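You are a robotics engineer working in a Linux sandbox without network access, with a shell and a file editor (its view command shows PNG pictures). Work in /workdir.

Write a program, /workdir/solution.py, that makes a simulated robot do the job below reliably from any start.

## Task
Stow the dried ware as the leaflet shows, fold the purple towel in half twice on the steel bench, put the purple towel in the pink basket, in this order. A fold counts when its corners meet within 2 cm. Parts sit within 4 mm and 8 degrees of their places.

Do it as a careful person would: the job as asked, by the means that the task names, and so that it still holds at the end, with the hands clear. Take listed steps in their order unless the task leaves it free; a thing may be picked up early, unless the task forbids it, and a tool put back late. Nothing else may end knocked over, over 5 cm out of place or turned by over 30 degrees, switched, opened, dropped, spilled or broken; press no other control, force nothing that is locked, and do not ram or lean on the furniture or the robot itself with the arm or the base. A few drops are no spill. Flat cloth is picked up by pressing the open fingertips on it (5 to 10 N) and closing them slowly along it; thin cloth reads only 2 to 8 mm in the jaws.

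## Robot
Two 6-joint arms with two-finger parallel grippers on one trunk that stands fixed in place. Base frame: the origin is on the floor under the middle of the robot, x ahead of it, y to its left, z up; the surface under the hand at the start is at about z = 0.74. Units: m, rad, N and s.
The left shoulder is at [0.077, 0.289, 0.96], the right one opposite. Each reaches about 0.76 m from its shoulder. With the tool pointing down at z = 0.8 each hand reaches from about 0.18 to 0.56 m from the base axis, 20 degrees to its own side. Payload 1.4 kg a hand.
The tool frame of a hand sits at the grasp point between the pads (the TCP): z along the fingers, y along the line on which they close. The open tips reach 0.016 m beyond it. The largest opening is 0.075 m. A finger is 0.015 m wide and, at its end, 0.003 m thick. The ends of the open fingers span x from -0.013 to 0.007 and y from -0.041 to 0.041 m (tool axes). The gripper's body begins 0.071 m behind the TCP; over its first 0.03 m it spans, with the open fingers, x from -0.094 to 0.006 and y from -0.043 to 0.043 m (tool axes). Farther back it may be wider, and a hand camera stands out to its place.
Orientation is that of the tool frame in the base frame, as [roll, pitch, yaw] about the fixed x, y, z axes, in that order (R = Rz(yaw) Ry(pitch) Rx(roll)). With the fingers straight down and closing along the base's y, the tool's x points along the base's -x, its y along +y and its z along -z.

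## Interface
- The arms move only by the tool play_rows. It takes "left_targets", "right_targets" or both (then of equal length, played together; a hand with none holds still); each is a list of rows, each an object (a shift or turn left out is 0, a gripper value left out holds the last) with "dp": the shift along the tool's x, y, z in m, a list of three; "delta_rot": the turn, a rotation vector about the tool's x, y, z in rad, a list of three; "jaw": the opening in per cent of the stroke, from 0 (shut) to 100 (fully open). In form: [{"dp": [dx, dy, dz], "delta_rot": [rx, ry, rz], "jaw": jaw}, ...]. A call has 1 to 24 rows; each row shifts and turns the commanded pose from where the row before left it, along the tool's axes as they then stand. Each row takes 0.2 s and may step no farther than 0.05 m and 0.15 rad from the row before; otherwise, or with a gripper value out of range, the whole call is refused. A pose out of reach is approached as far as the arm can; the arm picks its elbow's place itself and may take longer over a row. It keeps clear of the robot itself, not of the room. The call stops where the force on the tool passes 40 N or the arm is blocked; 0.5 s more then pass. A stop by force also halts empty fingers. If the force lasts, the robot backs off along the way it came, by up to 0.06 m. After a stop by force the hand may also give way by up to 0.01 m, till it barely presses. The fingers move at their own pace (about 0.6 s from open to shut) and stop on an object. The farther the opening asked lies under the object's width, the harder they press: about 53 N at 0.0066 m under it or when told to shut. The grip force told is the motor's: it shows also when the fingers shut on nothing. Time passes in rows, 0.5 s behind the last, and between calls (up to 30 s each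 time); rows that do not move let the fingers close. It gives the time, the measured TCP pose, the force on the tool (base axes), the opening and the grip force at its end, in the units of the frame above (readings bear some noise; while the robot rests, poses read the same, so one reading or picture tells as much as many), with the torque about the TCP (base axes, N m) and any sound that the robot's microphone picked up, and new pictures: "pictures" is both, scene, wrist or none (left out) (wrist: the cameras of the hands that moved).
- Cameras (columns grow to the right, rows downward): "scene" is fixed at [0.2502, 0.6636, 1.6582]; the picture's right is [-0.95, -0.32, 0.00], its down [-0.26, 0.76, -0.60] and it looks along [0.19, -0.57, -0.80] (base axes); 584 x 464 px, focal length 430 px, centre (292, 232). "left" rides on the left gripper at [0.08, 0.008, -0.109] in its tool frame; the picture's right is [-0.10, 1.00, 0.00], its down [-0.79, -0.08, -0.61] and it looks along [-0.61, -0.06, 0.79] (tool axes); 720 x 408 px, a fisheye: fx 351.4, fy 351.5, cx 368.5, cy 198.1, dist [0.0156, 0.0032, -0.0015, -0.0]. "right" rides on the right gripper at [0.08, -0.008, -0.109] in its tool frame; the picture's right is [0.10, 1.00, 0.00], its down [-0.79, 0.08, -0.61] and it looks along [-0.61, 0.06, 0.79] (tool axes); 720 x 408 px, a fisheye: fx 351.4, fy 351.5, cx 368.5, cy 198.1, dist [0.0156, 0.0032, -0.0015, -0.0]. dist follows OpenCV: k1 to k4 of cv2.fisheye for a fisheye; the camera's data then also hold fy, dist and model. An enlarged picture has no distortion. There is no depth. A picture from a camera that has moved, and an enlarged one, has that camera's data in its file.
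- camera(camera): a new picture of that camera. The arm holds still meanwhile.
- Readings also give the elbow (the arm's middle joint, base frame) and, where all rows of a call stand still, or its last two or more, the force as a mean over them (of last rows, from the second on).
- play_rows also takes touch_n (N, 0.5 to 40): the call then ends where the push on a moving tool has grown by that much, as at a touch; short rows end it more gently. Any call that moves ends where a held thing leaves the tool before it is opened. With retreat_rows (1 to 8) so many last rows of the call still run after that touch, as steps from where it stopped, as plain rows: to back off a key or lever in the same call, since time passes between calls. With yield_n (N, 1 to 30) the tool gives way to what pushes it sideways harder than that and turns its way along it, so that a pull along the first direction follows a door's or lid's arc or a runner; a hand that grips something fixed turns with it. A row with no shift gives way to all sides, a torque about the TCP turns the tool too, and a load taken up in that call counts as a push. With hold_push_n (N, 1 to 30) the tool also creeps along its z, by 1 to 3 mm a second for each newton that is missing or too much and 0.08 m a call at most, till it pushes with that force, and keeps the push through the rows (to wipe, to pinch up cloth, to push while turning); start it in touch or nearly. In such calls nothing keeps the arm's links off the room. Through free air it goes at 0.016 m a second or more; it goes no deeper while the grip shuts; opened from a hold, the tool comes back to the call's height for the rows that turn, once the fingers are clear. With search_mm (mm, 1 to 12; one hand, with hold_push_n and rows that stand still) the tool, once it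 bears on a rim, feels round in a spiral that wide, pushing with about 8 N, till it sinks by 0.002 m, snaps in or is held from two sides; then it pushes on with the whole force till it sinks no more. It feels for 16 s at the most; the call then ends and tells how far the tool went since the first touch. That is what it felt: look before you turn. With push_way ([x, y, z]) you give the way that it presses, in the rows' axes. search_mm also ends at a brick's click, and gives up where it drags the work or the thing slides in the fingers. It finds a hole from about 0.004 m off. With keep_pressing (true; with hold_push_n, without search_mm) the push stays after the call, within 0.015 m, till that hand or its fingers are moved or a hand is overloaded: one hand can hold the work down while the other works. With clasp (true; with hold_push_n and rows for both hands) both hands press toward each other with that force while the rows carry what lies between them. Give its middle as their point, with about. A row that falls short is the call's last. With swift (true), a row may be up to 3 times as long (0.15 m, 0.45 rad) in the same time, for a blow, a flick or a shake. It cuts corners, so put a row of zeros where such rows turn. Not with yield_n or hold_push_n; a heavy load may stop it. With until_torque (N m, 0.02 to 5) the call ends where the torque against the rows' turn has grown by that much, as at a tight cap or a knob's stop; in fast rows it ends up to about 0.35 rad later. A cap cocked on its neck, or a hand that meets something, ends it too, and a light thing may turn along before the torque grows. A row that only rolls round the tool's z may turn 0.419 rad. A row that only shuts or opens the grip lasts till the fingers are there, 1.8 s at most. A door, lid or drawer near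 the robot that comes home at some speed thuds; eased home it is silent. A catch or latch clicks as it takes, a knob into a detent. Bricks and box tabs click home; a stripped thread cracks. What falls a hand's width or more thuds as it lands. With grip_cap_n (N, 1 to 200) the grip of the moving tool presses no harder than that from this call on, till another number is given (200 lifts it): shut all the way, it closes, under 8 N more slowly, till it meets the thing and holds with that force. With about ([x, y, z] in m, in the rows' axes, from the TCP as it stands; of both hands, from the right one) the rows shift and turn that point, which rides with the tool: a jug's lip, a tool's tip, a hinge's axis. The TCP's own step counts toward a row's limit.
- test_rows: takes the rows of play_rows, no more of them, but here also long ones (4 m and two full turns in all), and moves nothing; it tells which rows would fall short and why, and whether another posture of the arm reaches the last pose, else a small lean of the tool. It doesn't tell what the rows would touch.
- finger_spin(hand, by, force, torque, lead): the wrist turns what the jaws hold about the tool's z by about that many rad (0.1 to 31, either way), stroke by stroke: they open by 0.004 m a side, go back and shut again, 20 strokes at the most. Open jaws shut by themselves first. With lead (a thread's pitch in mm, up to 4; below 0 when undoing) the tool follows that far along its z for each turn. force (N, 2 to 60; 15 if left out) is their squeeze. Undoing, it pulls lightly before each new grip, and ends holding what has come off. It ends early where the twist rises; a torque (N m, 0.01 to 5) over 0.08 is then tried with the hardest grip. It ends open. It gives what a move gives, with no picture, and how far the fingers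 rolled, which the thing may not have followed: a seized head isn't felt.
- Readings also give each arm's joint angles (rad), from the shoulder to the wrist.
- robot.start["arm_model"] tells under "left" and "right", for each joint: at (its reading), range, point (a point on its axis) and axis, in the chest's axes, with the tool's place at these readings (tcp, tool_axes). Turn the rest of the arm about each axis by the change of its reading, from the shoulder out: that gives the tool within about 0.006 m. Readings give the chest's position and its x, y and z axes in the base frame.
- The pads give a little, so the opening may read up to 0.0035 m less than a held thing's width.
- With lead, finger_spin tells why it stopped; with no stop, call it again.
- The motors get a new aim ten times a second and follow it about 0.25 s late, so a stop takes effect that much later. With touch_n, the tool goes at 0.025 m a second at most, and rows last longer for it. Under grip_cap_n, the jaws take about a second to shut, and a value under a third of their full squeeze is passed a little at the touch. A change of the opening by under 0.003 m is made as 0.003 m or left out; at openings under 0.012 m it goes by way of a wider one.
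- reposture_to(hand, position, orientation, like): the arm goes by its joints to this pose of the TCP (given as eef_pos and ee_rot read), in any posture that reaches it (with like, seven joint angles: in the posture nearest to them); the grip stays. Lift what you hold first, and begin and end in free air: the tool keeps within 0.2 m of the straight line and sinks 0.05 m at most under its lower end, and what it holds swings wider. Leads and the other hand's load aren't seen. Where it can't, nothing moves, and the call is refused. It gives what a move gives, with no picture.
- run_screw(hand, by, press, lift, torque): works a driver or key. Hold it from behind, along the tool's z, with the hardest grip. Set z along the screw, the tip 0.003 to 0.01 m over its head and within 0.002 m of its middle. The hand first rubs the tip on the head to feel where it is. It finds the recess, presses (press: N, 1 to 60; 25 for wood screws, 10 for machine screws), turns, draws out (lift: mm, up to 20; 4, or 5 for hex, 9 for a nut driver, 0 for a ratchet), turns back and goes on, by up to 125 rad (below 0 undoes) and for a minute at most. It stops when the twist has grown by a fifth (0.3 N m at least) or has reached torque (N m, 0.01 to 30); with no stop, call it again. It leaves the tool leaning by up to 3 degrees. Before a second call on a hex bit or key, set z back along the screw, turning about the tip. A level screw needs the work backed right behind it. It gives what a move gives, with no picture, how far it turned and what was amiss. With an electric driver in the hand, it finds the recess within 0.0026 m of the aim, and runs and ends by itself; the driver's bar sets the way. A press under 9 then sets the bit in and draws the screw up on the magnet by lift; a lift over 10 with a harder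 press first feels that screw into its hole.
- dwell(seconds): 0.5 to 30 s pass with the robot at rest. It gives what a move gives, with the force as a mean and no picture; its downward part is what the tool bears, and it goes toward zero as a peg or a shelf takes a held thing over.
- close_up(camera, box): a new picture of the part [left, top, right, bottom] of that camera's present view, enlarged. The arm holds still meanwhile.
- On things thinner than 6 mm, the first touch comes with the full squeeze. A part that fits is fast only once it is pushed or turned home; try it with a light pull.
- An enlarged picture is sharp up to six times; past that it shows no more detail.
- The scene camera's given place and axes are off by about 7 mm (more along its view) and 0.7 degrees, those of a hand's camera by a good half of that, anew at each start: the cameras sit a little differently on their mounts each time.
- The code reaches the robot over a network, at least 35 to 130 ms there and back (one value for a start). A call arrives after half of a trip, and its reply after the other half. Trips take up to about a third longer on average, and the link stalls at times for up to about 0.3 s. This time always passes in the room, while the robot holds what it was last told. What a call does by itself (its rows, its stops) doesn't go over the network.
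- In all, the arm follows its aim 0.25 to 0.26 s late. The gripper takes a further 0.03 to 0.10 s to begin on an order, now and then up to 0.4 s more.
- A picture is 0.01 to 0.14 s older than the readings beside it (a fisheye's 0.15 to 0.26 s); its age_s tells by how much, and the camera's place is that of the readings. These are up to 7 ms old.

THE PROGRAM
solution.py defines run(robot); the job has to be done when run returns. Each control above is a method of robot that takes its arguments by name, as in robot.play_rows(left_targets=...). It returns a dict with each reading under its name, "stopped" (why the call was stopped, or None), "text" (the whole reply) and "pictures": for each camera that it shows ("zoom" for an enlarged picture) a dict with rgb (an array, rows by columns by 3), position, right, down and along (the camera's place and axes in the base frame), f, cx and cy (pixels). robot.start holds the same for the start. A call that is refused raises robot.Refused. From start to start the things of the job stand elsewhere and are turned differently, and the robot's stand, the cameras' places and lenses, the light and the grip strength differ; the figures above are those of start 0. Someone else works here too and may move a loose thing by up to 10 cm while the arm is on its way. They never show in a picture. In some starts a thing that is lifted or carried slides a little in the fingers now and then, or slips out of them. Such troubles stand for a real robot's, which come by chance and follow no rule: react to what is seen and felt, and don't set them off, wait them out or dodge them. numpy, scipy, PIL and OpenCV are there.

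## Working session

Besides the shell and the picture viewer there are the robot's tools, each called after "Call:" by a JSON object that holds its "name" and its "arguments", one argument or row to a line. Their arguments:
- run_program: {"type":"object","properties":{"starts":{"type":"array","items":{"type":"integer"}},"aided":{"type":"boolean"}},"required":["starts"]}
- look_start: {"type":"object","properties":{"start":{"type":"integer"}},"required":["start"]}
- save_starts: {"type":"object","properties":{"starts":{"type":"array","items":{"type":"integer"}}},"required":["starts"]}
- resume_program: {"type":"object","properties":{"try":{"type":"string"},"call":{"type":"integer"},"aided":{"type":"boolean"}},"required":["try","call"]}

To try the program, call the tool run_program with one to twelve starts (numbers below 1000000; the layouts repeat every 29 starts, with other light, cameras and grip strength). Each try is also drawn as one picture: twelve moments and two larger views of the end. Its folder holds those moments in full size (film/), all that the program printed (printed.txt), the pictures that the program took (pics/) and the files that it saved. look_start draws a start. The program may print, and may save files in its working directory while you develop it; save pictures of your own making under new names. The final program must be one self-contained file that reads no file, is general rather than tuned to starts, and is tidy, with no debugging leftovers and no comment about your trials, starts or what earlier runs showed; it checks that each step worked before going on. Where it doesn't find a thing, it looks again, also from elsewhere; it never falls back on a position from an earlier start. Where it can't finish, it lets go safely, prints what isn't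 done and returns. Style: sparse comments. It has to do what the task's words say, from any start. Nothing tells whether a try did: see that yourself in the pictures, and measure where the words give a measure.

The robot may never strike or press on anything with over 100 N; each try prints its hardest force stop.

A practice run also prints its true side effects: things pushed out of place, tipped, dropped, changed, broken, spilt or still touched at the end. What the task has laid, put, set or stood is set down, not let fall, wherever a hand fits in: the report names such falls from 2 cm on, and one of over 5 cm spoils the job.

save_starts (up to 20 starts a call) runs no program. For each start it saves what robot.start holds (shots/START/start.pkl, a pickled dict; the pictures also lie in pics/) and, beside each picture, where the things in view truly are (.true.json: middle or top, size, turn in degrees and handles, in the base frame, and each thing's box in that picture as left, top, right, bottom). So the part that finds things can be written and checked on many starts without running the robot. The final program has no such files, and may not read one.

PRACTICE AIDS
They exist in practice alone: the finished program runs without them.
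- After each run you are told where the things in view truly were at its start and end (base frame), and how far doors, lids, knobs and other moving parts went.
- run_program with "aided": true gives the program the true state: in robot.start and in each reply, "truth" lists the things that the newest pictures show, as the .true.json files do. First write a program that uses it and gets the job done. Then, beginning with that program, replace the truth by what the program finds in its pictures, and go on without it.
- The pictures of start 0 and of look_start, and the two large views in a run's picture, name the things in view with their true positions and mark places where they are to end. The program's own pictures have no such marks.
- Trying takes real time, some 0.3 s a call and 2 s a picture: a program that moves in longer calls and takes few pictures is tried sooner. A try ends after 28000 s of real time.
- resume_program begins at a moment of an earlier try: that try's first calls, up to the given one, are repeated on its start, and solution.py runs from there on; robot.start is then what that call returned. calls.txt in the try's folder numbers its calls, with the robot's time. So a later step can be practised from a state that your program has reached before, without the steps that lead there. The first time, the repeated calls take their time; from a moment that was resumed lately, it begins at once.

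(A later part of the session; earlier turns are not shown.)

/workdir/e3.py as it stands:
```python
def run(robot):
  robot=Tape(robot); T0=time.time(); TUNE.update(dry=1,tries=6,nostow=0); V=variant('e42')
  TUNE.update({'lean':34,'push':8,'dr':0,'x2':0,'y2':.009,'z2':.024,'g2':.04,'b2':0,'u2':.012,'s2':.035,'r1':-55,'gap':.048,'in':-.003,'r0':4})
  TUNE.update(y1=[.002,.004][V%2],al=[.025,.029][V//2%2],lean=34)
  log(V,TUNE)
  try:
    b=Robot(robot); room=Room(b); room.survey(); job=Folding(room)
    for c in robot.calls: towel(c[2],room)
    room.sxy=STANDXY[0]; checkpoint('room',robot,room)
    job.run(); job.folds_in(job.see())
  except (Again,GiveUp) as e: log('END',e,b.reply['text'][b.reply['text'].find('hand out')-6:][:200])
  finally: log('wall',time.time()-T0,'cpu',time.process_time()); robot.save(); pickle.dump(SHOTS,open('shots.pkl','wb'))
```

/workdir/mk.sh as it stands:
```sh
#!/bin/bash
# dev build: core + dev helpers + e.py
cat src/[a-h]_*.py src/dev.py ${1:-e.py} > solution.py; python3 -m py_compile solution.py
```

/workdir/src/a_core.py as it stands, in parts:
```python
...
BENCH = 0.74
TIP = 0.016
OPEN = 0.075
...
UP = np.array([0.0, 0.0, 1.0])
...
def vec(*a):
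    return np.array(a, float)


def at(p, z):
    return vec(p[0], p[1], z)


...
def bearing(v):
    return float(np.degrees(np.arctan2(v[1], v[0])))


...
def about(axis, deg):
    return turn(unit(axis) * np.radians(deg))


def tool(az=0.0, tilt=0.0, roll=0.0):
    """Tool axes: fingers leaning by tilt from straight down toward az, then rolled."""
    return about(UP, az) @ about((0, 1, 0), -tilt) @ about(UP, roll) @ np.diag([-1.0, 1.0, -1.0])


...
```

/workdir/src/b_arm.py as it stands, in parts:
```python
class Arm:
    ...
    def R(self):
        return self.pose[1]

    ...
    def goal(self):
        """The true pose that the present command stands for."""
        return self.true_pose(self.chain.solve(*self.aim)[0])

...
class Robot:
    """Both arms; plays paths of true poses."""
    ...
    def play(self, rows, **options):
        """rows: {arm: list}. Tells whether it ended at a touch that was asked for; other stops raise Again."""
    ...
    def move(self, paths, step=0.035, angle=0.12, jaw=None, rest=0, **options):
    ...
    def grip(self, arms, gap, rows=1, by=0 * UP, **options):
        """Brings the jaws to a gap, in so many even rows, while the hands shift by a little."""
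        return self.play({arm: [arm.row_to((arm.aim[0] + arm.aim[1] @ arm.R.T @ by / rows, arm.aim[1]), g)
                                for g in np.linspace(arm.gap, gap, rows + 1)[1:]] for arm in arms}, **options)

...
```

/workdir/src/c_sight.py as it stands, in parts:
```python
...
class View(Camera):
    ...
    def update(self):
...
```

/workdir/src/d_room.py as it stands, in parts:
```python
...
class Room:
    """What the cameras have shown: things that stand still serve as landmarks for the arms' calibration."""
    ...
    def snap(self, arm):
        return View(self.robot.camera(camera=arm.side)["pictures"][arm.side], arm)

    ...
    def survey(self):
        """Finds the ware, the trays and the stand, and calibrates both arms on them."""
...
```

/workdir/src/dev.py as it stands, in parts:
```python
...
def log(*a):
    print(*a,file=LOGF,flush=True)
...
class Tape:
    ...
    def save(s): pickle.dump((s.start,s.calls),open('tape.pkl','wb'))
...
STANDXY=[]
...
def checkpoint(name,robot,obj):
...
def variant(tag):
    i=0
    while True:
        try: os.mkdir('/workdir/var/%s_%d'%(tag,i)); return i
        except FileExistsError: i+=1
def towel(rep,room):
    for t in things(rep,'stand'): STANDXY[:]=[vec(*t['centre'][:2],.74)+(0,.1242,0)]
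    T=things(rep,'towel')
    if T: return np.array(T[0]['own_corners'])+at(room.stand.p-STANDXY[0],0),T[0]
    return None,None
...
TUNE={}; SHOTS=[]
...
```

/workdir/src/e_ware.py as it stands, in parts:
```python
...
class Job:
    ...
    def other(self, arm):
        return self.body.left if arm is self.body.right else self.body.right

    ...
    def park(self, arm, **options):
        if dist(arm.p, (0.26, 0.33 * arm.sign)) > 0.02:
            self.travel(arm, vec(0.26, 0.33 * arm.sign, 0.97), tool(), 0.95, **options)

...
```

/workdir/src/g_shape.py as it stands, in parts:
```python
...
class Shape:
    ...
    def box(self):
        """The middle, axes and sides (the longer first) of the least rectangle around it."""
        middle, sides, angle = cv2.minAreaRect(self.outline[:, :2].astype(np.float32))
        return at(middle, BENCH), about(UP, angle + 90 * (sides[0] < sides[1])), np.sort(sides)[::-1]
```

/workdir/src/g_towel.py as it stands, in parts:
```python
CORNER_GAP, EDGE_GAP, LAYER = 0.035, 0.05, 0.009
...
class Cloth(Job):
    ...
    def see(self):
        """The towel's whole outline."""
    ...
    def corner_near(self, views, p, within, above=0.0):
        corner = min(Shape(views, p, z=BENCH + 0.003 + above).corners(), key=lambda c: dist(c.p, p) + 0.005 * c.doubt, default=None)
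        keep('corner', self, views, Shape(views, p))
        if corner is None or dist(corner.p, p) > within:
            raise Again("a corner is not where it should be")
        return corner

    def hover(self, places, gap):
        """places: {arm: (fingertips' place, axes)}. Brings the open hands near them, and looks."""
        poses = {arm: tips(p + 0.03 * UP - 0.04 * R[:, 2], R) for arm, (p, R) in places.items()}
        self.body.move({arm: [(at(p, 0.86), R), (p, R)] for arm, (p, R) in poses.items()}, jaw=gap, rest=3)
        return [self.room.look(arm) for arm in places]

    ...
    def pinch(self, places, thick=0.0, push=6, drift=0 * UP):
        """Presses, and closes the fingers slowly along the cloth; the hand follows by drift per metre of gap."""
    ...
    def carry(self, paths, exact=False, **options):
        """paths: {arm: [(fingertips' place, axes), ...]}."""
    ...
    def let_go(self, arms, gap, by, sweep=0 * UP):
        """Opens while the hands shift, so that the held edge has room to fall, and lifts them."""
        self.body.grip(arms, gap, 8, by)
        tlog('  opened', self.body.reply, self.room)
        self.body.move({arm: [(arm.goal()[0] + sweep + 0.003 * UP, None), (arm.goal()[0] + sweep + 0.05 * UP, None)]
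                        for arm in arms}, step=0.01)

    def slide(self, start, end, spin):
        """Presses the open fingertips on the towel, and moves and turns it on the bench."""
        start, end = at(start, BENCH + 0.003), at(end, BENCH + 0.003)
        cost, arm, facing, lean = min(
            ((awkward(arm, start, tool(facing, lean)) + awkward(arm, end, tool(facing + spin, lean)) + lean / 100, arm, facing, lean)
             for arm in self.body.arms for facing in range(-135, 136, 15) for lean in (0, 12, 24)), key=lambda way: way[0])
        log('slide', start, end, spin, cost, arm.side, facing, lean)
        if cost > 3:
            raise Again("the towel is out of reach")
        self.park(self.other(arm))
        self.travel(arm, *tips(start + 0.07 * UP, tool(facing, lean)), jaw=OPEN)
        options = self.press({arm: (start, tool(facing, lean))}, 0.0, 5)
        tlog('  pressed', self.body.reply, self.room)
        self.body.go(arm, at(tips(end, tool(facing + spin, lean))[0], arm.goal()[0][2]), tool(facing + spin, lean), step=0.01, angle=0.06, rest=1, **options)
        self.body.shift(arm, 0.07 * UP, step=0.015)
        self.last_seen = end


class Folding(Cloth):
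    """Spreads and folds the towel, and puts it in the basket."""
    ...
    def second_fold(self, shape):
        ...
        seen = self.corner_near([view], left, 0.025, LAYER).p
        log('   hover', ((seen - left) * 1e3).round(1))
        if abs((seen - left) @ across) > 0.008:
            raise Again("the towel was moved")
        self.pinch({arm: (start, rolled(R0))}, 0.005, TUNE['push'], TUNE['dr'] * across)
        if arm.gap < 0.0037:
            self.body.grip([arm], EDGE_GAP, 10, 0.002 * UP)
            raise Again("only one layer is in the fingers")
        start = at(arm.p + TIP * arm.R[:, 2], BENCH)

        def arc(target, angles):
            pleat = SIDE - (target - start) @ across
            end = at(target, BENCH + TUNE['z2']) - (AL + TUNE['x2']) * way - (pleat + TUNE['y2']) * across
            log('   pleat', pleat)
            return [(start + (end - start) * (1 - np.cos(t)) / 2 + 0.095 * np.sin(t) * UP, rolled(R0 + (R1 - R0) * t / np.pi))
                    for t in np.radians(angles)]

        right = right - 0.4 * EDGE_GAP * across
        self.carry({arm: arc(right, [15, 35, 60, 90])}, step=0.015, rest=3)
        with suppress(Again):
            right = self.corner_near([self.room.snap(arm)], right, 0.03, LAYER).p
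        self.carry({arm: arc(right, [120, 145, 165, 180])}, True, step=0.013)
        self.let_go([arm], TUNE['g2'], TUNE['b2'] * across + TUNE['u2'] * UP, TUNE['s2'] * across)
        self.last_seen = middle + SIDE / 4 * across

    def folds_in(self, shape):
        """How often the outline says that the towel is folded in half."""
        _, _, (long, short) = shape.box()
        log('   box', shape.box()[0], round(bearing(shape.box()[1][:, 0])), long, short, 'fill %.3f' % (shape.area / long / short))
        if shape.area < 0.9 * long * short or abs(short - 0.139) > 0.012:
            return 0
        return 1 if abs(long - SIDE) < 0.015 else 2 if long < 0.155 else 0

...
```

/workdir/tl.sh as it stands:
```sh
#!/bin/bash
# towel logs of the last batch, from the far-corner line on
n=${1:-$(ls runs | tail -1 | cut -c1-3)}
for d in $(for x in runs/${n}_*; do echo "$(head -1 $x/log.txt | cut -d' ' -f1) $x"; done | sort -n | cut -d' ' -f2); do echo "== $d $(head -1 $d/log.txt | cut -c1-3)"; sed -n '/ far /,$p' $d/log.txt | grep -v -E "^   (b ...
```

```bash
cd /workdir
python3 - <<'E'
s=open('src/g_towel.py').read()
s=s.replace("""        start = at(arm.p + TIP * arm.R[:, 2], BENCH)
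""","""        start = at(arm.p + TIP * arm.R[:, 2], BENCH)
        rel('grip', start, self, way, across, 'BC')
""")
s=s.replace("""            right = self.corner_near([self.room.snap(arm)], right, 0.03, LAYER).p
""","""            right = self.corner_near([self.room.snap(arm)], right, 0.03, LAYER).p
        rel('target', right, self, way, across, 'AD')
""")
s=s.replace("""        self.let_go([arm], TUNE['g2']""","""        rel('tips', arm.p + TIP * arm.R[:, 2], self, way, across, 'ABCD')
        self.let_go([arm], TUNE['g2']""")
s=s.replace("""        self.park(self.other(arm))
        view, = self.hover({arm: (start, rolled(R0))}, EDGE_GAP)""","""        rel('left', left, self, way, across, 'BC')
        self.park(self.other(arm))
        view, = self.hover({arm: (start, rolled(R0))}, EDGE_GAP)""")
s=s.replace("            log('   pleat', pleat)\n","")
open('src/g_towel.py','w').write(s)
s=open('src/dev.py').read()
s+='''def rel(tag,p,job,way,across,which):
    c=towel(job.room.robot.last,job.room)[0]
    if c is not None: log('   REL',tag,' '.join('%s(%.0f %.0f)'%(k,(c['ABCD'.index(k)]-p)@way*1e3,(c['ABCD'.index(k)]-p)@across*1e3) for k in which),'gap %.1f'%(job.body.right.gap*1e3))
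'''
open('src/dev.py','w').write(s)
open('e3.py','w').write('''def own(job):
    """corner offsets from A in the towel's own axes (x: along the spine to the open side, y: flap short)"""
    c,t=towel(job.room.robot.last,job.room); a=np.radians(job.spin); R=about(UP,-job.spin)
    return ' '.join('%s(%.0f %.0f %.0f)'%('ABCD'[j],*(R@(c[j]-c[0])*1e3)) for j in (1,2,3))+' top %.0f'%((t['top_z']-.74)*1e3)
def cycle(job,shape,facing,to,push,rp,lean):
    arm,body=job.body.left,job.body; middle,axes,_=shape.box()
    facing+=(bearing(axes[:,0])-facing+45)%90-45; job.spin=facing+90
    start=at(middle,BENCH+.008); R,there=tool(facing,lean),tool(to,lean); end=vec(.39,job.lane+.02,BENCH+.01)
    log('CYC before',own(job),'push',push,'release',rp,'lean',lean)
    job.park(body.right); job.hover({arm:(start,R)},OPEN); job.pinch({arm:(start,R)},.01,push); g=arm.gap
    job.carry({arm:[(start+.02*UP,R),(at(start,BENCH+.095),R)]},step=.012)
    job.carry({arm:[(at(end,BENCH+.095),there)]},angle=.08); job.spin=to+90
    job.carry({arm:[(end,there)]},True,step=.01)
    log('CYC down  ',own(job),'gap %.1f %.1f'%(g*1e3,arm.gap*1e3))
    opt={}
    if rp:
        opt={'hold_push_n':rp,'push_way':(-there[2]).tolist()}; body.play({arm:[{}]*3},**opt)
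    for _ in range(3):
        with suppress(Again):
            body.grip([arm],OPEN,max(2,int((OPEN-arm.gap)/.005)),**opt); break
    body.move({arm:[(arm.goal()[0]+.03*UP,None),(arm.goal()[0]+.06*UP-.04*there[:,2],None)]},step=.01)
    job.last_seen=end; shape=job.see(); log('CYC after ',own(job),(shape.box()[2]*1e3).round()); return shape
def run(robot):
  robot=Tape(robot); T0=time.time(); TUNE.update(dry=1,tries=6,nostow=1); V=variant('e43')
  TUNE.update({'lean':34,'push':8,'dr':0,'x2':0,'y2':.003,'z2':.024,'g2':.04,'b2':0,'u2':.012,'s2':.035,'r1':-55,'gap':.048,'in':-.003,'r0':4,'y1':.0045,'al':.025})
  TUNE.update([{},{'gap':.054,'in':0},{'push':10,'lean':26},{'gap':.054,'lean':20}][V%4])
  log(V,TUNE)
  try:
    b=Robot(robot); room=Room(b); room.survey(); job=Folding(room)
    for c in robot.calls: towel(c[2],room)
    room.sxy=STANDXY[0]; checkpoint('room',robot,room)
    job.run(); shape=job.see()
    if job.folds_in(shape)==2:
      for i,(f,t) in enumerate(((-90,-10),(-10,-90),(-90,-10))): shape=cycle(job,shape,f,t,[10,6][(V//4+i)%2],[3,7,0][(V+i)%3],36)
  except (Again,GiveUp) as e: log('END',e,b.reply['text'][b.reply['text'].find('hand out')-6:][:200])
  finally: log('wall',time.time()-T0,'cpu',time.process_time()); robot.save(); pickle.dump(SHOTS,open('shots.pkl','wb'))
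''')
open('tl.sh','w').write('''#!/bin/bash
n=${1:-$(ls runs | tail -1 | cut -c1-3)}
for d in $(for x in runs/${n}_*; do echo "$(head -1 $x/log.txt | cut -d' ' -f1) $x"; done | sort -n | cut -d' ' -f2); do echo "== $d $(head -1 $d/log.txt | cut -c1-3)"; sed -n '/ far /,$p' $d/log.txt | awk '/CYC/{c=1} !(c&&/GAPS/)' | grep -E "${2:-GAPS|REL|CYC|AGAIN|END|slide}" | sed -e 's/^ *//' -e 's/GAPS //' -e 's/REL //' -e 's/CYC //' -e 's/ BD(.*//' | cut -c1-130; done; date
''')
E
./mk.sh e3.py
```

```text
(no output)
```

Call:
{"name": "run_program", "arguments": {
  "starts": [25,0,2,4,6,9,1,10],
  "aided": true
}}

```text
start 25: the program ran to its end; ended at 215 s after 115 calls; force stops 0; side effects: none; picture: runs/043_start25/film.png
truly, at the start (base frame, m): ware stand middle [0.645, -0.131, 0.881], turned -90.0 degrees; large nesting basin middle [0.472, -0.582, 0.773], turned -90.0 degrees; small nesting basin middle [0.315, -0.445, 0.77], turned -90.0 degrees; blue-rimmed rice bowl middle [0.4, 0.26, 0.771], turned -90.0 degrees; blue-rimmed rice bowl middle [0.289, 0.361, 0.771], turned -90.0 degrees; blue-rimmed rice bowl middle [0.289, 0.159, 0.771], turned -90.0 degrees; blue-rimmed rice bowl middle [0.511, 0.361, 0.771], turned -90.0 degrees; blue-rimmed rice bowl middle [0.511, 0.159, 0.771], turned -90.0 degrees; blue-rimmed rice bowl middle [0.29, -0.618, 0.771], turned -90.0 degrees; short ladle middle [0.629, -0.52, 0.753], turned -90.0 degrees; short ladle middle [0.685, -0.56, 0.753], turned 90.0 degrees; short ladle middle [0.741, -0.52, 0.753], turned -90.0 degrees; purple towel middle [0.362, -0.138, 0.755], its own corners [[0.415, -0.178, 0.741], [0.387, -0.082, 0.741], [0.278, -0.046, 0.742], [0.32, -0.294, 0.745]], 45%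 lying open; steel bench top [0.62, -0.33, 0.74], turned -90.0 degrees; ware basket top [0.671, 0.234, 0.744], turned -90.0 degrees; blue draining tray middle [0.4, -0.52, 0.745], turned -90.0 degrees
truly, at the end (base frame, m): ware stand middle [0.645, -0.131, 0.881], turned -90.0 degrees; large nesting basin middle [0.472, -0.582, 0.773], turned -90.0 degrees; small nesting basin middle [0.315, -0.445, 0.77], turned -90.0 degrees; blue-rimmed rice bowl middle [0.4, 0.26, 0.771], turned -90.0 degrees; blue-rimmed rice bowl middle [0.289, 0.361, 0.771], turned -90.0 degrees; blue-rimmed rice bowl middle [0.289, 0.159, 0.771], turned -90.0 degrees; blue-rimmed rice bowl middle [0.511, 0.361, 0.771], turned -90.0 degrees; blue-rimmed rice bowl middle [0.511, 0.159, 0.771], turned -90.0 degrees; blue-rimmed rice bowl middle [0.29, -0.618, 0.771], turned -90.0 degrees; short ladle middle [0.629, -0.52, 0.753], turned -90.0 degrees; short ladle middle [0.685, -0.56, 0.753], turned 90.0 degrees; short ladle middle [0.741, -0.52, 0.753], turned -90.0 degrees; purple towel middle [0.386, -0.066, 0.755], its own corners [[0.457, -0.013, 0.742], [0.443, -0.019, 0.753], [0.456, -0.023, 0.747], [0.455, -0.025, 0.744]], 22% lying open; steel bench top [0.62, -0.33, 0.74], turned -90.0 degrees; ware basket top [0.671, 0.234, 0.744], turned -90.0 degrees; blue draining tray middle [0.4, 0.26, 0.745], turned -90.0 degrees

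start 0: the program ran to its end; ended at 263 s after 128 calls; force stops 0; side effects: none; picture: runs/043_start0/film.png
truly, at the start (base frame, m): ware stand middle [0.595, -0.131, 0.881], turned -90.0 degrees; large nesting basin middle [0.422, -0.582, 0.773], turned -90.0 degrees; small nesting basin middle [0.265, -0.445, 0.77], turned -90.0 degrees; blue-rimmed rice bowl middle [0.35, 0.26, 0.771], turned -90.0 degrees; blue-rimmed rice bowl middle [0.239, 0.361, 0.771], turned -90.0 degrees; blue-rimmed rice bowl middle [0.239, 0.159, 0.771], turned -90.0 degrees; blue-rimmed rice bowl middle [0.461, 0.361, 0.771], turned -90.0 degrees; blue-rimmed rice bowl middle [0.461, 0.159, 0.771], turned -90.0 degrees; blue-rimmed rice bowl middle [0.24, -0.618, 0.771], turned -90.0 degrees; short ladle middle [0.579, -0.52, 0.753], turned -90.0 degrees; short ladle middle [0.635, -0.56, 0.753], turned 90.0 degrees; short ladle middle [0.691, -0.52, 0.753], turned -90.0 degrees; purple towel middle [0.312, -0.138, 0.755], its own corners [[0.365, -0.178, 0.741], [0.337, -0.082, 0.741], [0.228, -0.046, 0.742], [0.27, -0.294, 0.745]], 45% lying open; steel bench top [0.57, -0.33, 0.74], turned -90.0 degrees; ware basket top [0.621, 0.234, 0.744], turned -90.0 degrees; blue draining tray middle [0.35, -0.52, 0.745], turned -90.0 degrees
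truly, at the end (base frame, m): ware stand middle [0.595, -0.131, 0.881], turned -90.0 degrees; large nesting basin middle [0.422, -0.582, 0.773], turned -90.0 degrees; small nesting basin middle [0.265, -0.445, 0.77], turned -90.0 degrees; blue-rimmed rice bowl middle [0.35, 0.26, 0.771], turned -90.0 degrees; blue-rimmed rice bowl middle [0.239, 0.361, 0.771], turned -90.0 degrees; blue-rimmed rice bowl middle [0.239, 0.159, 0.771], turned -90.0 degrees; blue-rimmed rice bowl middle [0.461, 0.361, 0.771], turned -90.0 degrees; blue-rimmed rice bowl middle [0.461, 0.159, 0.771], turned -90.0 degrees; blue-rimmed rice bowl middle [0.24, -0.618, 0.771], turned -90.0 degrees; short ladle middle [0.579, -0.52, 0.753], turned -90.0 degrees; short ladle middle [0.635, -0.56, 0.753], turned 90.0 degrees; short ladle middle [0.691, -0.52, 0.753], turned -90.0 degrees; purple towel middle [0.39, -0.071, 0.751], its own corners [[0.458, -0.012, 0.744], [0.46, -0.028, 0.749], [0.475, -0.038, 0.741], [0.455, -0.012, 0.749]], 27% lying open; steel bench top [0.57, -0.33, 0.74], turned -90.0 degrees; ware basket top [0.621, 0.234, 0.744], turned -90.0 degrees; blue draining tray middle [0.35, 0.26, 0.745], turned -90.0 degrees

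start 2: the program ran to its end; ended at 229 s after 117 calls; force stops 0; side effects: none; picture: runs/043_start2/film.png
truly, at the start (base frame, m): ware stand middle [0.595, -0.08, 0.881], turned -90.0 degrees; large nesting basin middle [0.422, -0.532, 0.773], turned -90.0 degrees; small nesting basin middle [0.265, -0.395, 0.77], turned -90.0 degrees; blue-rimmed rice bowl middle [0.35, 0.31, 0.771], turned -90.0 degrees; blue-rimmed rice bowl middle [0.239, 0.411, 0.771], turned -90.0 degrees; blue-rimmed rice bowl middle [0.239, 0.209, 0.771], turned -90.0 degrees; blue-rimmed rice bowl middle [0.461, 0.411, 0.771], turned -90.0 degrees; blue-rimmed rice bowl middle [0.461, 0.209, 0.771], turned -90.0 degrees; blue-rimmed rice bowl middle [0.24, -0.568, 0.771], turned -90.0 degrees; short ladle middle [0.593, -0.46, 0.753], turned -91.0 degrees; short ladle middle [0.649, -0.502, 0.753], turned 89.0 degrees; short ladle middle [0.705, -0.462, 0.753], turned -91.0 degrees; purple towel middle [0.312, -0.087, 0.755], its own corners [[0.365, -0.127, 0.741], [0.337, -0.032, 0.741], [0.228, 0.004, 0.742], [0.27, -0.244, 0.745]], 45% lying open; steel bench top [0.57, -0.28, 0.74], turned -90.0 degrees; ware basket top [0.621, 0.284, 0.744], turned -90.0 degrees; blue draining tray middle [0.35, -0.47, 0.745], turned -90.0 degrees
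truly, at the end (base frame, m): ware stand middle [0.595, -0.08, 0.881], turned -90.0 degrees; large nesting basin middle [0.422, -0.532, 0.773], turned -90.0 degrees; small nesting basin middle [0.265, -0.395, 0.77], turned -90.0 degrees; blue-rimmed rice bowl middle [0.35, 0.31, 0.771], turned -90.0 degrees; blue-rimmed rice bowl middle [0.239, 0.411, 0.771], turned -90.0 degrees; blue-rimmed rice bowl middle [0.239, 0.209, 0.771], turned -90.0 degrees; blue-rimmed rice bowl middle [0.461, 0.411, 0.771], turned -90.0 degrees; blue-rimmed rice bowl middle [0.461, 0.209, 0.771], turned -90.0 degrees; blue-rimmed rice bowl middle [0.24, -0.568, 0.771], turned -90.0 degrees; short ladle middle [0.593, -0.46, 0.753], turned -91.0 degrees; short ladle middle [0.649, -0.502, 0.753], turned 89.0 degrees; short ladle middle [0.705, -0.462, 0.753], turned -91.0 degrees; purple towel middle [0.371, -0.068, 0.754], its own corners [[0.451, -0.021, 0.743], [0.431, -0.027, 0.752], [0.451, -0.035, 0.748], [0.452, -0.021, 0.748]], 24% lying open; steel bench top [0.57, -0.28, 0.74], turned -90.0 degrees; ware basket top [0.621, 0.284, 0.744], turned -90.0 degrees; blue draining tray middle [0.35, 0.31, 0.745], turned -90.0 degrees

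start 4: the program ran to its end; ended at 274 s after 127 calls; force stops 0; side effects: none; picture: runs/043_start4/film.png
truly, at the start (base frame, m): ware stand middle [0.595, -0.181, 0.881], turned -90.0 degrees; large nesting basin middle [0.422, -0.632, 0.773], turned -90.0 degrees; small nesting basin middle [0.265, -0.495, 0.77], turned -90.0 degrees; blue-rimmed rice bowl middle [0.35, 0.21, 0.771], turned -90.0 degrees; blue-rimmed rice bowl middle [0.239, 0.311, 0.771], turned -90.0 degrees; blue-rimmed rice bowl middle [0.239, 0.109, 0.771], turned -90.0 degrees; blue-rimmed rice bowl middle [0.461, 0.311, 0.771], turned -90.0 degrees; blue-rimmed rice bowl middle [0.461, 0.109, 0.771], turned -90.0 degrees; blue-rimmed rice bowl middle [0.24, -0.668, 0.771], turned -90.0 degrees; short ladle middle [0.579, -0.57, 0.753], turned -90.0 degrees; short ladle middle [0.635, -0.61, 0.753], turned 90.0 degrees; short ladle middle [0.691, -0.57, 0.753], turned -90.0 degrees; purple towel middle [0.312, -0.188, 0.755], its own corners [[0.365, -0.228, 0.741], [0.337, -0.132, 0.741], [0.228, -0.096, 0.742], [0.27, -0.344, 0.745]], 45% lying open; steel bench top [0.57, -0.38, 0.74], turned -90.0 degrees; ware basket top [0.642, 0.174, 0.744], turned -92.0 degrees; blue draining tray middle [0.35, -0.57, 0.745], turned -90.0 degrees
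truly, at the end (base frame, m): ware stand middle [0.595, -0.181, 0.881], turned -90.0 degrees; large nesting basin middle [0.422, -0.632, 0.773], turned -90.0 degrees; small nesting basin middle [0.265, -0.495, 0.77], turned -90.0 degrees; blue-rimmed rice bowl middle [0.35, 0.21, 0.771], turned -90.0 degrees; blue-rimmed rice bowl middle [0.239, 0.311, 0.771], turned -90.0 degrees; blue-rimmed rice bowl middle [0.239, 0.109, 0.771], turned -90.0 degrees; blue-rimmed rice bowl middle [0.461, 0.311, 0.771], turned -90.0 degrees; blue-rimmed rice bowl middle [0.459, 0.11, 0.771], turned -84.0 degrees; blue-rimmed rice bowl middle [0.24, -0.668, 0.771], turned -90.0 degrees; short ladle middle [0.579, -0.57, 0.753], turned -90.0 degrees; short ladle middle [0.635, -0.61, 0.753], turned 90.0 degrees; short ladle middle [0.691, -0.57, 0.753], turned -90.0 degrees; purple towel middle [0.389, -0.075, 0.753], its own corners [[0.457, -0.018, 0.743], [0.459, -0.036, 0.751], [0.468, -0.041, 0.748], [0.457, -0.019, 0.746]], 25% lying open; steel bench top [0.57, -0.38, 0.74], turned -90.0 degrees; ware basket top [0.642, 0.174, 0.744], turned -92.0 degrees; blue draining tray middle [0.35, 0.21, 0.745], turned -90.0 degrees

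start 6: the program ran to its end; ended at 246 s after 117 calls; force stops 0; side effects: none; picture: runs/043_start6/film.png
truly, at the start (base frame, m): ware stand middle [0.645, -0.031, 0.881], turned -90.0 degrees; large nesting basin middle [0.472, -0.482, 0.773], turned -90.0 degrees; small nesting basin middle [0.315, -0.345, 0.77], turned -90.0 degrees; blue-rimmed rice bowl middle [0.4, 0.36, 0.771], turned -90.0 degrees; blue-rimmed rice bowl middle [0.289, 0.461, 0.771], turned -90.0 degrees; blue-rimmed rice bowl middle [0.289, 0.259, 0.771], turned -90.0 degrees; blue-rimmed rice bowl middle [0.511, 0.461, 0.771], turned -90.0 degrees; blue-rimmed rice bowl middle [0.511, 0.259, 0.771], turned -90.0 degrees; blue-rimmed rice bowl middle [0.29, -0.518, 0.771], turned -90.0 degrees; short ladle middle [0.648, -0.424, 0.753], turned -87.0 degrees; short ladle middle [0.706, -0.461, 0.753], turned 93.0 degrees; short ladle middle [0.76, -0.417, 0.753], turned -87.0 degrees; purple towel middle [0.362, -0.038, 0.755], its own corners [[0.415, -0.078, 0.741], [0.387, 0.018, 0.741], [0.278, 0.054, 0.742], [0.32, -0.194, 0.745]], 45% lying open; steel bench top [0.62, -0.23, 0.74], turned -90.0 degrees; ware basket top [0.689, 0.322, 0.744], turned -91.0 degrees; blue draining tray middle [0.4, 0.36, 0.745], turned -90.0 degrees
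truly, at the end (base frame, m): ware stand middle [0.645, -0.031, 0.881], turned -90.0 degrees; large nesting basin middle [0.472, -0.482, 0.773], turned -90.0 degrees; small nesting basin middle [0.315, -0.345, 0.77], turned -90.0 degrees; blue-rimmed rice bowl middle [0.4, 0.36, 0.771], turned -90.0 degrees; blue-rimmed rice bowl middle [0.289, 0.461, 0.771], turned -90.0 degrees; blue-rimmed rice bowl middle [0.289, 0.259, 0.771], turned -90.0 degrees; blue-rimmed rice bowl middle [0.511, 0.461, 0.771], turned -90.0 degrees; blue-rimmed rice bowl middle [0.511, 0.259, 0.771], turned -90.0 degrees; blue-rimmed rice bowl middle [0.29, -0.518, 0.771], turned -90.0 degrees; short ladle middle [0.648, -0.424, 0.753], turned -87.0 degrees; short ladle middle [0.706, -0.461, 0.753], turned 93.0 degrees; short ladle middle [0.76, -0.417, 0.753], turned -87.0 degrees; purple towel middle [0.397, -0.06, 0.749], its own corners [[0.473, -0.002, 0.743], [0.468, -0.016, 0.752], [0.475, -0.019, 0.748], [0.475, -0.003, 0.748]], 27% lying open; steel bench top [0.62, -0.23, 0.74], turned -90.0 degrees; ware basket top [0.689, 0.322, 0.744], turned -91.0 degrees; blue draining tray middle [0.4, -0.42, 0.745], turned -90.0 degrees

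start 9: the program ran to its end; ended at 238 s after 117 calls; force stops 0; side effects: none; picture: runs/043_start9/film.png
truly, at the start (base frame, m): ware stand middle [0.645, -0.13, 0.881], turned -90.0 degrees; large nesting basin middle [0.472, -0.582, 0.773], turned -90.0 degrees; small nesting basin middle [0.315, -0.445, 0.77], turned -90.0 degrees; blue-rimmed rice bowl middle [0.4, 0.26, 0.771], turned -90.0 degrees; blue-rimmed rice bowl middle [0.289, 0.361, 0.771], turned -90.0 degrees; blue-rimmed rice bowl middle [0.289, 0.159, 0.771], turned -90.0 degrees; blue-rimmed rice bowl middle [0.511, 0.361, 0.771], turned -90.0 degrees; blue-rimmed rice bowl middle [0.511, 0.159, 0.771], turned -90.0 degrees; blue-rimmed rice bowl middle [0.29, -0.618, 0.771], turned -90.0 degrees; short ladle middle [0.629, -0.519, 0.753], turned -90.0 degrees; short ladle middle [0.685, -0.56, 0.753], turned 90.0 degrees; short ladle middle [0.741, -0.519, 0.753], turned -90.0 degrees; purple towel middle [0.362, -0.137, 0.755], its own corners [[0.415, -0.177, 0.741], [0.387, -0.081, 0.741], [0.278, -0.046, 0.742], [0.32, -0.294, 0.745]], 45% lying open; steel bench top [0.62, -0.33, 0.74], turned -90.0 degrees; ware basket top [0.671, 0.234, 0.744], turned -90.0 degrees; blue draining tray middle [0.4, 0.26, 0.745], turned -90.0 degrees
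truly, at the end (base frame, m): ware stand middle [0.645, -0.13, 0.881], turned -90.0 degrees; large nesting basin middle [0.472, -0.582, 0.773], turned -90.0 degrees; small nesting basin middle [0.315, -0.445, 0.77], turned -90.0 degrees; blue-rimmed rice bowl middle [0.4, 0.26, 0.771], turned -90.0 degrees; blue-rimmed rice bowl middle [0.289, 0.361, 0.771], turned -90.0 degrees; blue-rimmed rice bowl middle [0.289, 0.159, 0.771], turned -90.0 degrees; blue-rimmed rice bowl middle [0.511, 0.361, 0.771], turned -90.0 degrees; blue-rimmed rice bowl middle [0.511, 0.159, 0.771], turned -90.0 degrees; blue-rimmed rice bowl middle [0.29, -0.618, 0.771], turned -90.0 degrees; short ladle middle [0.629, -0.519, 0.753], turned -90.0 degrees; short ladle middle [0.685, -0.56, 0.753], turned 90.0 degrees; short ladle middle [0.741, -0.519, 0.753], turned -90.0 degrees; purple towel middle [0.395, -0.044, 0.755], its own corners [[0.462, 0.008, 0.743], [0.461, 0.0, 0.751], [0.475, -0.005, 0.747], [0.464, 0.007, 0.747]], 23% lying open; steel bench top [0.62, -0.33, 0.74], turned -90.0 degrees; ware basket top [0.671, 0.234, 0.744], turned -90.0 degrees; blue draining tray middle [0.4, 0.26, 0.745], turned -90.0 degrees

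start 1: the program ran to its end; ended at 251 s after 117 calls; force stops 0; side effects: none; picture: runs/043_start1/film.png
truly, at the start (base frame, m): ware stand middle [0.645, -0.081, 0.881], turned -90.0 degrees; large nesting basin middle [0.472, -0.532, 0.773], turned -90.0 degrees; small nesting basin middle [0.315, -0.395, 0.77], turned -90.0 degrees; blue-rimmed rice bowl middle [0.4, 0.31, 0.771], turned -90.0 degrees; blue-rimmed rice bowl middle [0.289, 0.411, 0.771], turned -90.0 degrees; blue-rimmed rice bowl middle [0.289, 0.209, 0.771], turned -90.0 degrees; blue-rimmed rice bowl middle [0.511, 0.411, 0.771], turned -90.0 degrees; blue-rimmed rice bowl middle [0.511, 0.209, 0.771], turned -90.0 degrees; blue-rimmed rice bowl middle [0.29, -0.568, 0.771], turned -90.0 degrees; short ladle middle [0.629, -0.47, 0.753], turned -90.0 degrees; short ladle middle [0.685, -0.51, 0.753], turned 90.0 degrees; short ladle middle [0.741, -0.47, 0.753], turned -90.0 degrees; purple towel middle [0.362, -0.088, 0.755], its own corners [[0.415, -0.128, 0.741], [0.387, -0.032, 0.741], [0.278, 0.004, 0.742], [0.32, -0.244, 0.745]], 45% lying open; steel bench top [0.62, -0.28, 0.74], turned -90.0 degrees; ware basket top [0.685, 0.272, 0.744], turned -93.0 degrees; blue draining tray middle [0.4, -0.47, 0.745], turned -90.0 degrees
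truly, at the end (base frame, m): ware stand middle [0.645, -0.081, 0.881], turned -90.0 degrees; large nesting basin middle [0.472, -0.532, 0.773], turned -90.0 degrees; small nesting basin middle [0.315, -0.395, 0.77], turned -90.0 degrees; blue-rimmed rice bowl middle [0.4, 0.31, 0.771], turned -90.0 degrees; blue-rimmed rice bowl middle [0.289, 0.411, 0.771], turned -90.0 degrees; blue-rimmed rice bowl middle [0.289, 0.209, 0.771], turned -90.0 degrees; blue-rimmed rice bowl middle [0.511, 0.411, 0.771], turned -90.0 degrees; blue-rimmed rice bowl middle [0.511, 0.209, 0.771], turned -90.0 degrees; blue-rimmed rice bowl middle [0.29, -0.568, 0.771], turned -90.0 degrees; short ladle middle [0.629, -0.47, 0.753], turned -90.0 degrees; short ladle middle [0.685, -0.51, 0.753], turned 90.0 degrees; short ladle middle [0.741, -0.47, 0.753], turned -90.0 degrees; purple towel middle [0.396, -0.06, 0.75], its own corners [[0.469, -0.011, 0.741], [0.465, -0.018, 0.752], [0.479, -0.014, 0.748], [0.476, -0.006, 0.746]], 26% lying open; steel bench top [0.62, -0.28, 0.74], turned -90.0 degrees; ware basket top [0.685, 0.272, 0.744], turned -93.0 degrees; blue draining tray middle [0.4, 0.31, 0.745], turned -90.0 degrees

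start 10: the program ran to its end; ended at 282 s after 130 calls; force stops 0; side effects: none; picture: runs/043_start10/film.png
truly, at the start (base frame, m): ware stand middle [0.595, -0.181, 0.881], turned -90.0 degrees; large nesting basin middle [0.422, -0.632, 0.773], turned -90.0 degrees; small nesting basin middle [0.265, -0.495, 0.77], turned -90.0 degrees; blue-rimmed rice bowl middle [0.35, 0.21, 0.771], turned -90.0 degrees; blue-rimmed rice bowl middle [0.239, 0.311, 0.771], turned -90.0 degrees; blue-rimmed rice bowl middle [0.239, 0.109, 0.771], turned -90.0 degrees; blue-rimmed rice bowl middle [0.461, 0.311, 0.771], turned -90.0 degrees; blue-rimmed rice bowl middle [0.461, 0.109, 0.771], turned -90.0 degrees; blue-rimmed rice bowl middle [0.24, -0.668, 0.771], turned -90.0 degrees; short ladle middle [0.579, -0.57, 0.753], turned -90.0 degrees; short ladle middle [0.635, -0.61, 0.753], turned 90.0 degrees; short ladle middle [0.691, -0.57, 0.753], turned -90.0 degrees; purple towel middle [0.312, -0.188, 0.755], its own corners [[0.365, -0.228, 0.741], [0.337, -0.132, 0.741], [0.228, -0.096, 0.742], [0.27, -0.344, 0.745]], 45% lying open; steel bench top [0.57, -0.38, 0.74], turned -90.0 degrees; ware basket top [0.621, 0.184, 0.744], turned -90.0 degrees; blue draining tray middle [0.35, 0.21, 0.745], turned -90.0 degrees
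truly, at the end (base frame, m): ware stand middle [0.595, -0.181, 0.881], turned -90.0 degrees; large nesting basin middle [0.422, -0.632, 0.773], turned -90.0 degrees; small nesting basin middle [0.265, -0.495, 0.77], turned -90.0 degrees; blue-rimmed rice bowl middle [0.35, 0.21, 0.771], turned -90.0 degrees; blue-rimmed rice bowl middle [0.239, 0.311, 0.771], turned -90.0 degrees; blue-rimmed rice bowl middle [0.239, 0.109, 0.771], turned -90.0 degrees; blue-rimmed rice bowl middle [0.461, 0.311, 0.771], turned -90.0 degrees; blue-rimmed rice bowl middle [0.461, 0.109, 0.771], turned -90.0 degrees; blue-rimmed rice bowl middle [0.24, -0.668, 0.771], turned -90.0 degrees; short ladle middle [0.579, -0.57, 0.753], turned -90.0 degrees; short ladle middle [0.635, -0.61, 0.753], turned 90.0 degrees; short ladle middle [0.691, -0.57, 0.753], turned -90.0 degrees; purple towel middle [0.381, -0.073, 0.748], its own corners [[0.445, 0.005, 0.742], [0.453, -0.031, 0.75], [0.463, -0.035, 0.744], [0.45, -0.009, 0.746]], 29% lying open; steel bench top [0.57, -0.38, 0.74], turned -90.0 degrees; ware basket top [0.621, 0.184, 0.744], turned -90.0 degrees; blue draining tray middle [0.35, 0.21, 0.745], turned -90.0 degrees
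```

```bash
cd /workdir; ./tl.sh
```

```text
== runs/043_start6 0 {
AD(-1 -3 9) BC(4 -1 11)
left B(-5 -2) C(-0 -1) gap 0.0
grip B(14 -12) C(22 -5) gap 6.2
target A(2 3) D(1 2) gap 4.7
tips A(26 46) B(9 -14) C(19 2) D(26 46) gap 4.4
AB(-5 10 10) AC(-5 2 8) AD(1 0 4) BC(0 -8 -2)
before B(-6 10 10) C(-5 2 8) D(1 0 4) top 27 push 10 release 3 lean 36
down   B(-0 8 9) C(-4 -2 7) D(2 -3 3) top 43 gap 10.4 9.9
after  B(-6 5 10) C(-7 -1 7) D(1 -2 6) top 26 [139. 136.]
before B(-6 5 10) C(-7 -2 7) D(1 -2 6) top 26 push 6 release 7 lean 36
down   B(-6 5 8) C(-15 -4 5) D(2 -1 5) top 46 gap 11.4 10.7
after  B(-9 3 10) C(-14 -4 6) D(1 -1 6) top 26 [144. 134.]
before B(-9 3 10) C(-14 -4 6) D(1 -1 6) top 26 push 10 release 0 lean 36
down   B(-11 2 8) C(-13 -5 5) D(2 -3 6) top 45 gap 11.2 10.4
after  B(-15 2 9) C(-16 -5 5) D(-1 -2 5) top 27 [143. 140.]
== runs/043_start4 1 {
AD(-1 -4 8) BC(-1 -2 11)
left B(0 -2) C(-1 0) gap 0.0
grip B(15 -13) C(23 -5) gap 6.2
target A(-0 2) D(-0 2) gap 4.9
tips A(23 44) B(6 -20) C(18 -1) D(24 45) gap 4.6
AB(-1 11 9) AC(-5 0 9) AD(2 -1 5) BC(-4 -11 0)
before B(-2 11 9) C(-5 -0 9) D(2 -1 5) top 28 push 10 release 7 lean 36
down   B(-19 7 8) C(-21 -3 5) D(-10 8 6) top 42 gap 9.7 8.6
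after  B(-25 2 8) C(-23 -6 5) D(-9 6 6) top 35 [148. 138.]
before B(-24 5 8) C(-24 -3 5) D(-8 8 6) top 35 push 6 release 0 lean 36
down   B(27 7 7) C(24 -2 2) D(22 2 0) top 50 gap 11.3 11.1
after  B(14 -1 19) C(10 -10 15) D(24 0 -2) top 38 [132. 131.]
before B(14 1 19) C(11 -8 15) D(24 4 -2) top 38 push 10 release 3 lean 36
down   B(16 4 8) C(15 -4 7) D(19 4 3) top 51 gap 11.3 11.3
after  B(-17 -5 8) C(-21 -15 5) D(-1 -0 3) top 33 [142. 140.]
== runs/043_start1 2 {
AD(1 -2 9) BC(1 0 14)
left B(-2 -2) C(-1 -2) gap 0.0
grip B(17 -4) C(21 -4) gap 8.6
target A(-4 3) D(-2 3) gap 4.3
tips A(22 42) B(11 -9) C(18 -0) D(23 41) gap 4.0
AB(-10 16 13) AC(-3 1 11) AD(2 0 4) BC(7 -15 -2)
before B(-8 17 13) C(-3 1 11) D(2 -0 4) top 40 push 10 release 0 lean 36
down   B(-10 12 9) C(-4 -5 6) D(4 -0 4) top 48 gap 11.9 11.2
after  B(1 10 10) C(6 -5 7) D(9 -3 4) top 44 [145. 121.]
before B(2 10 10) C(6 -5 7) D(8 -3 4) top 44 push 6 release 3 lean 36
down   B(-10 3 9) C(-2 -13 7) D(5 -6 5) top 51 gap 13.9 10.6
after  B(-8 7 11) C(-3 -10 8) D(4 -7 6) top 30 [141. 135.]
before B(-8 6 11) C(-2 -10 8) D(4 -7 6) top 30 push 10 release 7 lean 36
down   B(-14 -6 9) C(-4 -16 5) D(8 -5 4) top 48 gap 11.2 10.6
after  B(-8 3 11) C(-1 -10 7) D(6 -6 5) top 26 [143. 133.]
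== runs/043_start10 3 {
AD(-2 4 4) BC(-4 1 11)
left B(0 -3) C(-4 -4) gap 0.0
grip B(15 -13) C(11 -14) gap 4.8
target A(7 4) D(5 0) gap 4.4
tips A(27 47) B(10 -17) C(10 -12) D(25 42) gap 4.1
AB(-9 6 12) AC(-18 -9 7) AD(-2 4 5) BC(-9 -15 -5)
before B(-9 6 12) C(-18 -8 7) D(-2 4 5) top 37 push 10 release 3 lean 36
down   B(-9 7 11) C(-18 -2 20) D(-2 4 5) top 44 gap 9.2 8.1
after  B(-15 1 9) C(-21 -10 4) D(-1 3 5) top 28 [142. 142.]
before B(-15 1 9) C(-21 -10 4) D(-1 3 5) top 28 push 6 release 7 lean 36
down   B(-19 -7 7) C(-25 -21 3) D(-6 -4 5) top 45 gap 10.0 9.6
after  B(-26 -12 8) C(-28 -23 1) D(-7 -5 5) top 28 [158. 141.]
before B(-27 -9 8) C(-31 -19 1) D(-8 -4 5) top 28 push 10 release 0 lean 36
down   B(-26 -12 6) C(-29 -25 3) D(-11 -6 4) top 45 gap 10.7 10.0
after  B(-34 -14 8) C(-36 -25 2) D(-13 -7 4) top 29 [156. 147.]
== runs/043_start2 4 {
AD(8 4 8) BC(7 0 11)
left B(-7 -2) C(0 -2) gap 0.0
grip B(14 0) C(23 -4) gap 4.7
target A(-8 7) D(-1 4) gap 4.7
tips A(18 49) B(9 -2) C(17 4) D(26 46) gap 4.3
AB(1 25 19) AC(-3 1 9) AD(8 3 5) BC(-4 -24 -10)
before B(2 25 19) C(-3 1 9) D(8 3 5) top 38 push 6 release 7 lean 36
down   B(-4 21 11) C(-10 -2 7) D(1 -1 4) top 43 gap 9.0 8.7
after  B(-1 20 12) C(-7 -1 7) D(2 -2 6) top 37 [143. 131.]
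before B(-2 20 12) C(-7 -2 7) D(2 -2 6) top 37 push 10 release 0 lean 36
down   B(-8 18 12) C(-11 -5 5) D(1 -1 4) top 47 gap 10.9 9.6
after  B(-5 17 11) C(-10 -4 6) D(2 -1 3) top 47 [131. 122.]
before B(-5 17 11) C(-10 -4 6) D(2 -1 3) top 47 push 6 release 3 lean 36
down   B(-10 15 10) C(-12 -7 6) D(1 -2 6) top 55 gap 12.1 11.8
after  B(-9 19 9) C(-14 -2 5) D(0 -1 5) top 36 [142. 126.]
== runs/043_start25 5 {
AD(1 -1 9) BC(0 1 11)
left B(-1 -2) C(-1 -3) gap 0.0
grip B(14 -18) C(17 -20) gap 4.9
target A(-3 7) D(-3 2) gap 4.7
tips A(20 63) B(20 -22) C(21 -15) D(22 58) gap 4.3
AB(17 29 9) AC(8 8 6) AD(4 5 5) BC(-9 -21 -3)
before B(18 28 9) C(8 8 6) D(4 5 5) top 29 push 6 release 0 lean 36
down   B(-7 23 19) C(-8 6 9) D(-13 1 5) top 42 gap 8.6 8.3
after  B(-5 21 10) C(-8 4 4) D(-13 -1 2) top 47 [144. 121.]
before B(0 22 10) C(-7 5 4) D(-13 2 2) top 47 push 10 release 3 lean 36
down   B(-9 10 9) C(-7 -5 5) D(-12 -7 2) top 58 gap 12.1 11.3
after  B(-6 15 9) C(-8 -1 4) D(-13 -2 1) top 46 [133. 130.]
before B(-4 16 9) C(-8 -0 4) D(-13 -1 1) top 46 push 6 release 7 lean 36
down   B(-10 5 8) C(-9 -5 5) D(-13 -6 2) top 58 gap 12.2 11.9
after  B(-8 13 11) C(-10 -1 5) D(-12 -0 2) top 45 [145. 130.]
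== runs/043_start9 6 {
AD(0 -3 8) BC(4 -2 12)
left B(-6 -1) C(-2 0) gap 0.0
grip B(14 -15) C(23 -3) gap 8.8
target A(-2 1) D(-0 3) gap 7.2
tips A(21 45) B(7 -18) C(16 -2) D(23 47) gap 4.4
AB(-5 2 20) AC(-7 -14 9) AD(1 -2 4) BC(-2 -16 -11)
before B(-5 2 20) C(-6 -15 9) D(1 -2 4) top 27 push 6 release 3 lean 36
down   B(2 5 10) C(3 -9 7) D(4 -0 4) top 44 gap 10.4 10.0
after  B(-9 0 12) C(-9 -14 10) D(1 -2 6) top 27 [144. 142.]
before B(-9 1 12) C(-9 -14 10) D(1 -2 6) top 27 push 10 release 7 lean 36
down   B(-3 2 9) C(-4 -13 5) D(2 -2 4) top 46 gap 11.2 10.8
after  B(-8 -3 13) C(-9 -17 8) D(1 -3 6) top 35 [143. 137.]
before B(-8 -3 13) C(-9 -17 8) D(1 -3 6) top 35 push 6 release 0 lean 36
down   B(-8 -0 8) C(-9 -15 6) D(-0 -3 3) top 46 gap 11.6 10.4
after  B(-8 -0 8) C(-11 -15 4) D(-1 -2 4) top 42 [145. 132.]
== runs/043_start0 7 {
AD(-4 0 9) BC(-2 1 11)
left B(-1 -1) C(-3 -2) gap 0.0
grip B(16 -4) C(14 -9) gap 4.3
target A(4 7) D(3 3) gap 4.3
tips A(25 46) B(14 -16) C(12 -1) D(25 41) gap 3.5
AB(-7 1 11) AC(-18 -17 3) AD(0 5 7) BC(-11 -18 -8)
before B(-7 1 11) C(-17 -18 3) D(-0 5 7) top 30 push 6 release 7 lean 36
down   B(-13 -4 7) C(-22 -22 9) D(0 3 8) top 44 gap 10.1 9.7
after  B(-13 -3 4) C(-22 -22 0) D(-1 4 7) top 34 [150. 128.]
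before B(-13 -2 4) C(-24 -20 0) D(-0 4 7) top 34 push 10 release 0 lean 36
down   B(-1 0 6) C(-6 -19 7) D(5 5 4) top 46 gap 11.3 10.9
after  B(-11 -2 5) C(-19 -19 -1) D(4 5 7) top 29 [143. 141.]
before B(-11 -2 5) C(-19 -19 -1) D(4 5 7) top 29 push 6 release 3 lean 36
down   B(-1 2 6) C(-6 -16 7) D(4 5 4) top 44 gap 11.3 10.9
after  B(-15 -5 5) C(-23 -21 -3) D(-1 3 5) top 29 [149. 139.]
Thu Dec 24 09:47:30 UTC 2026
```

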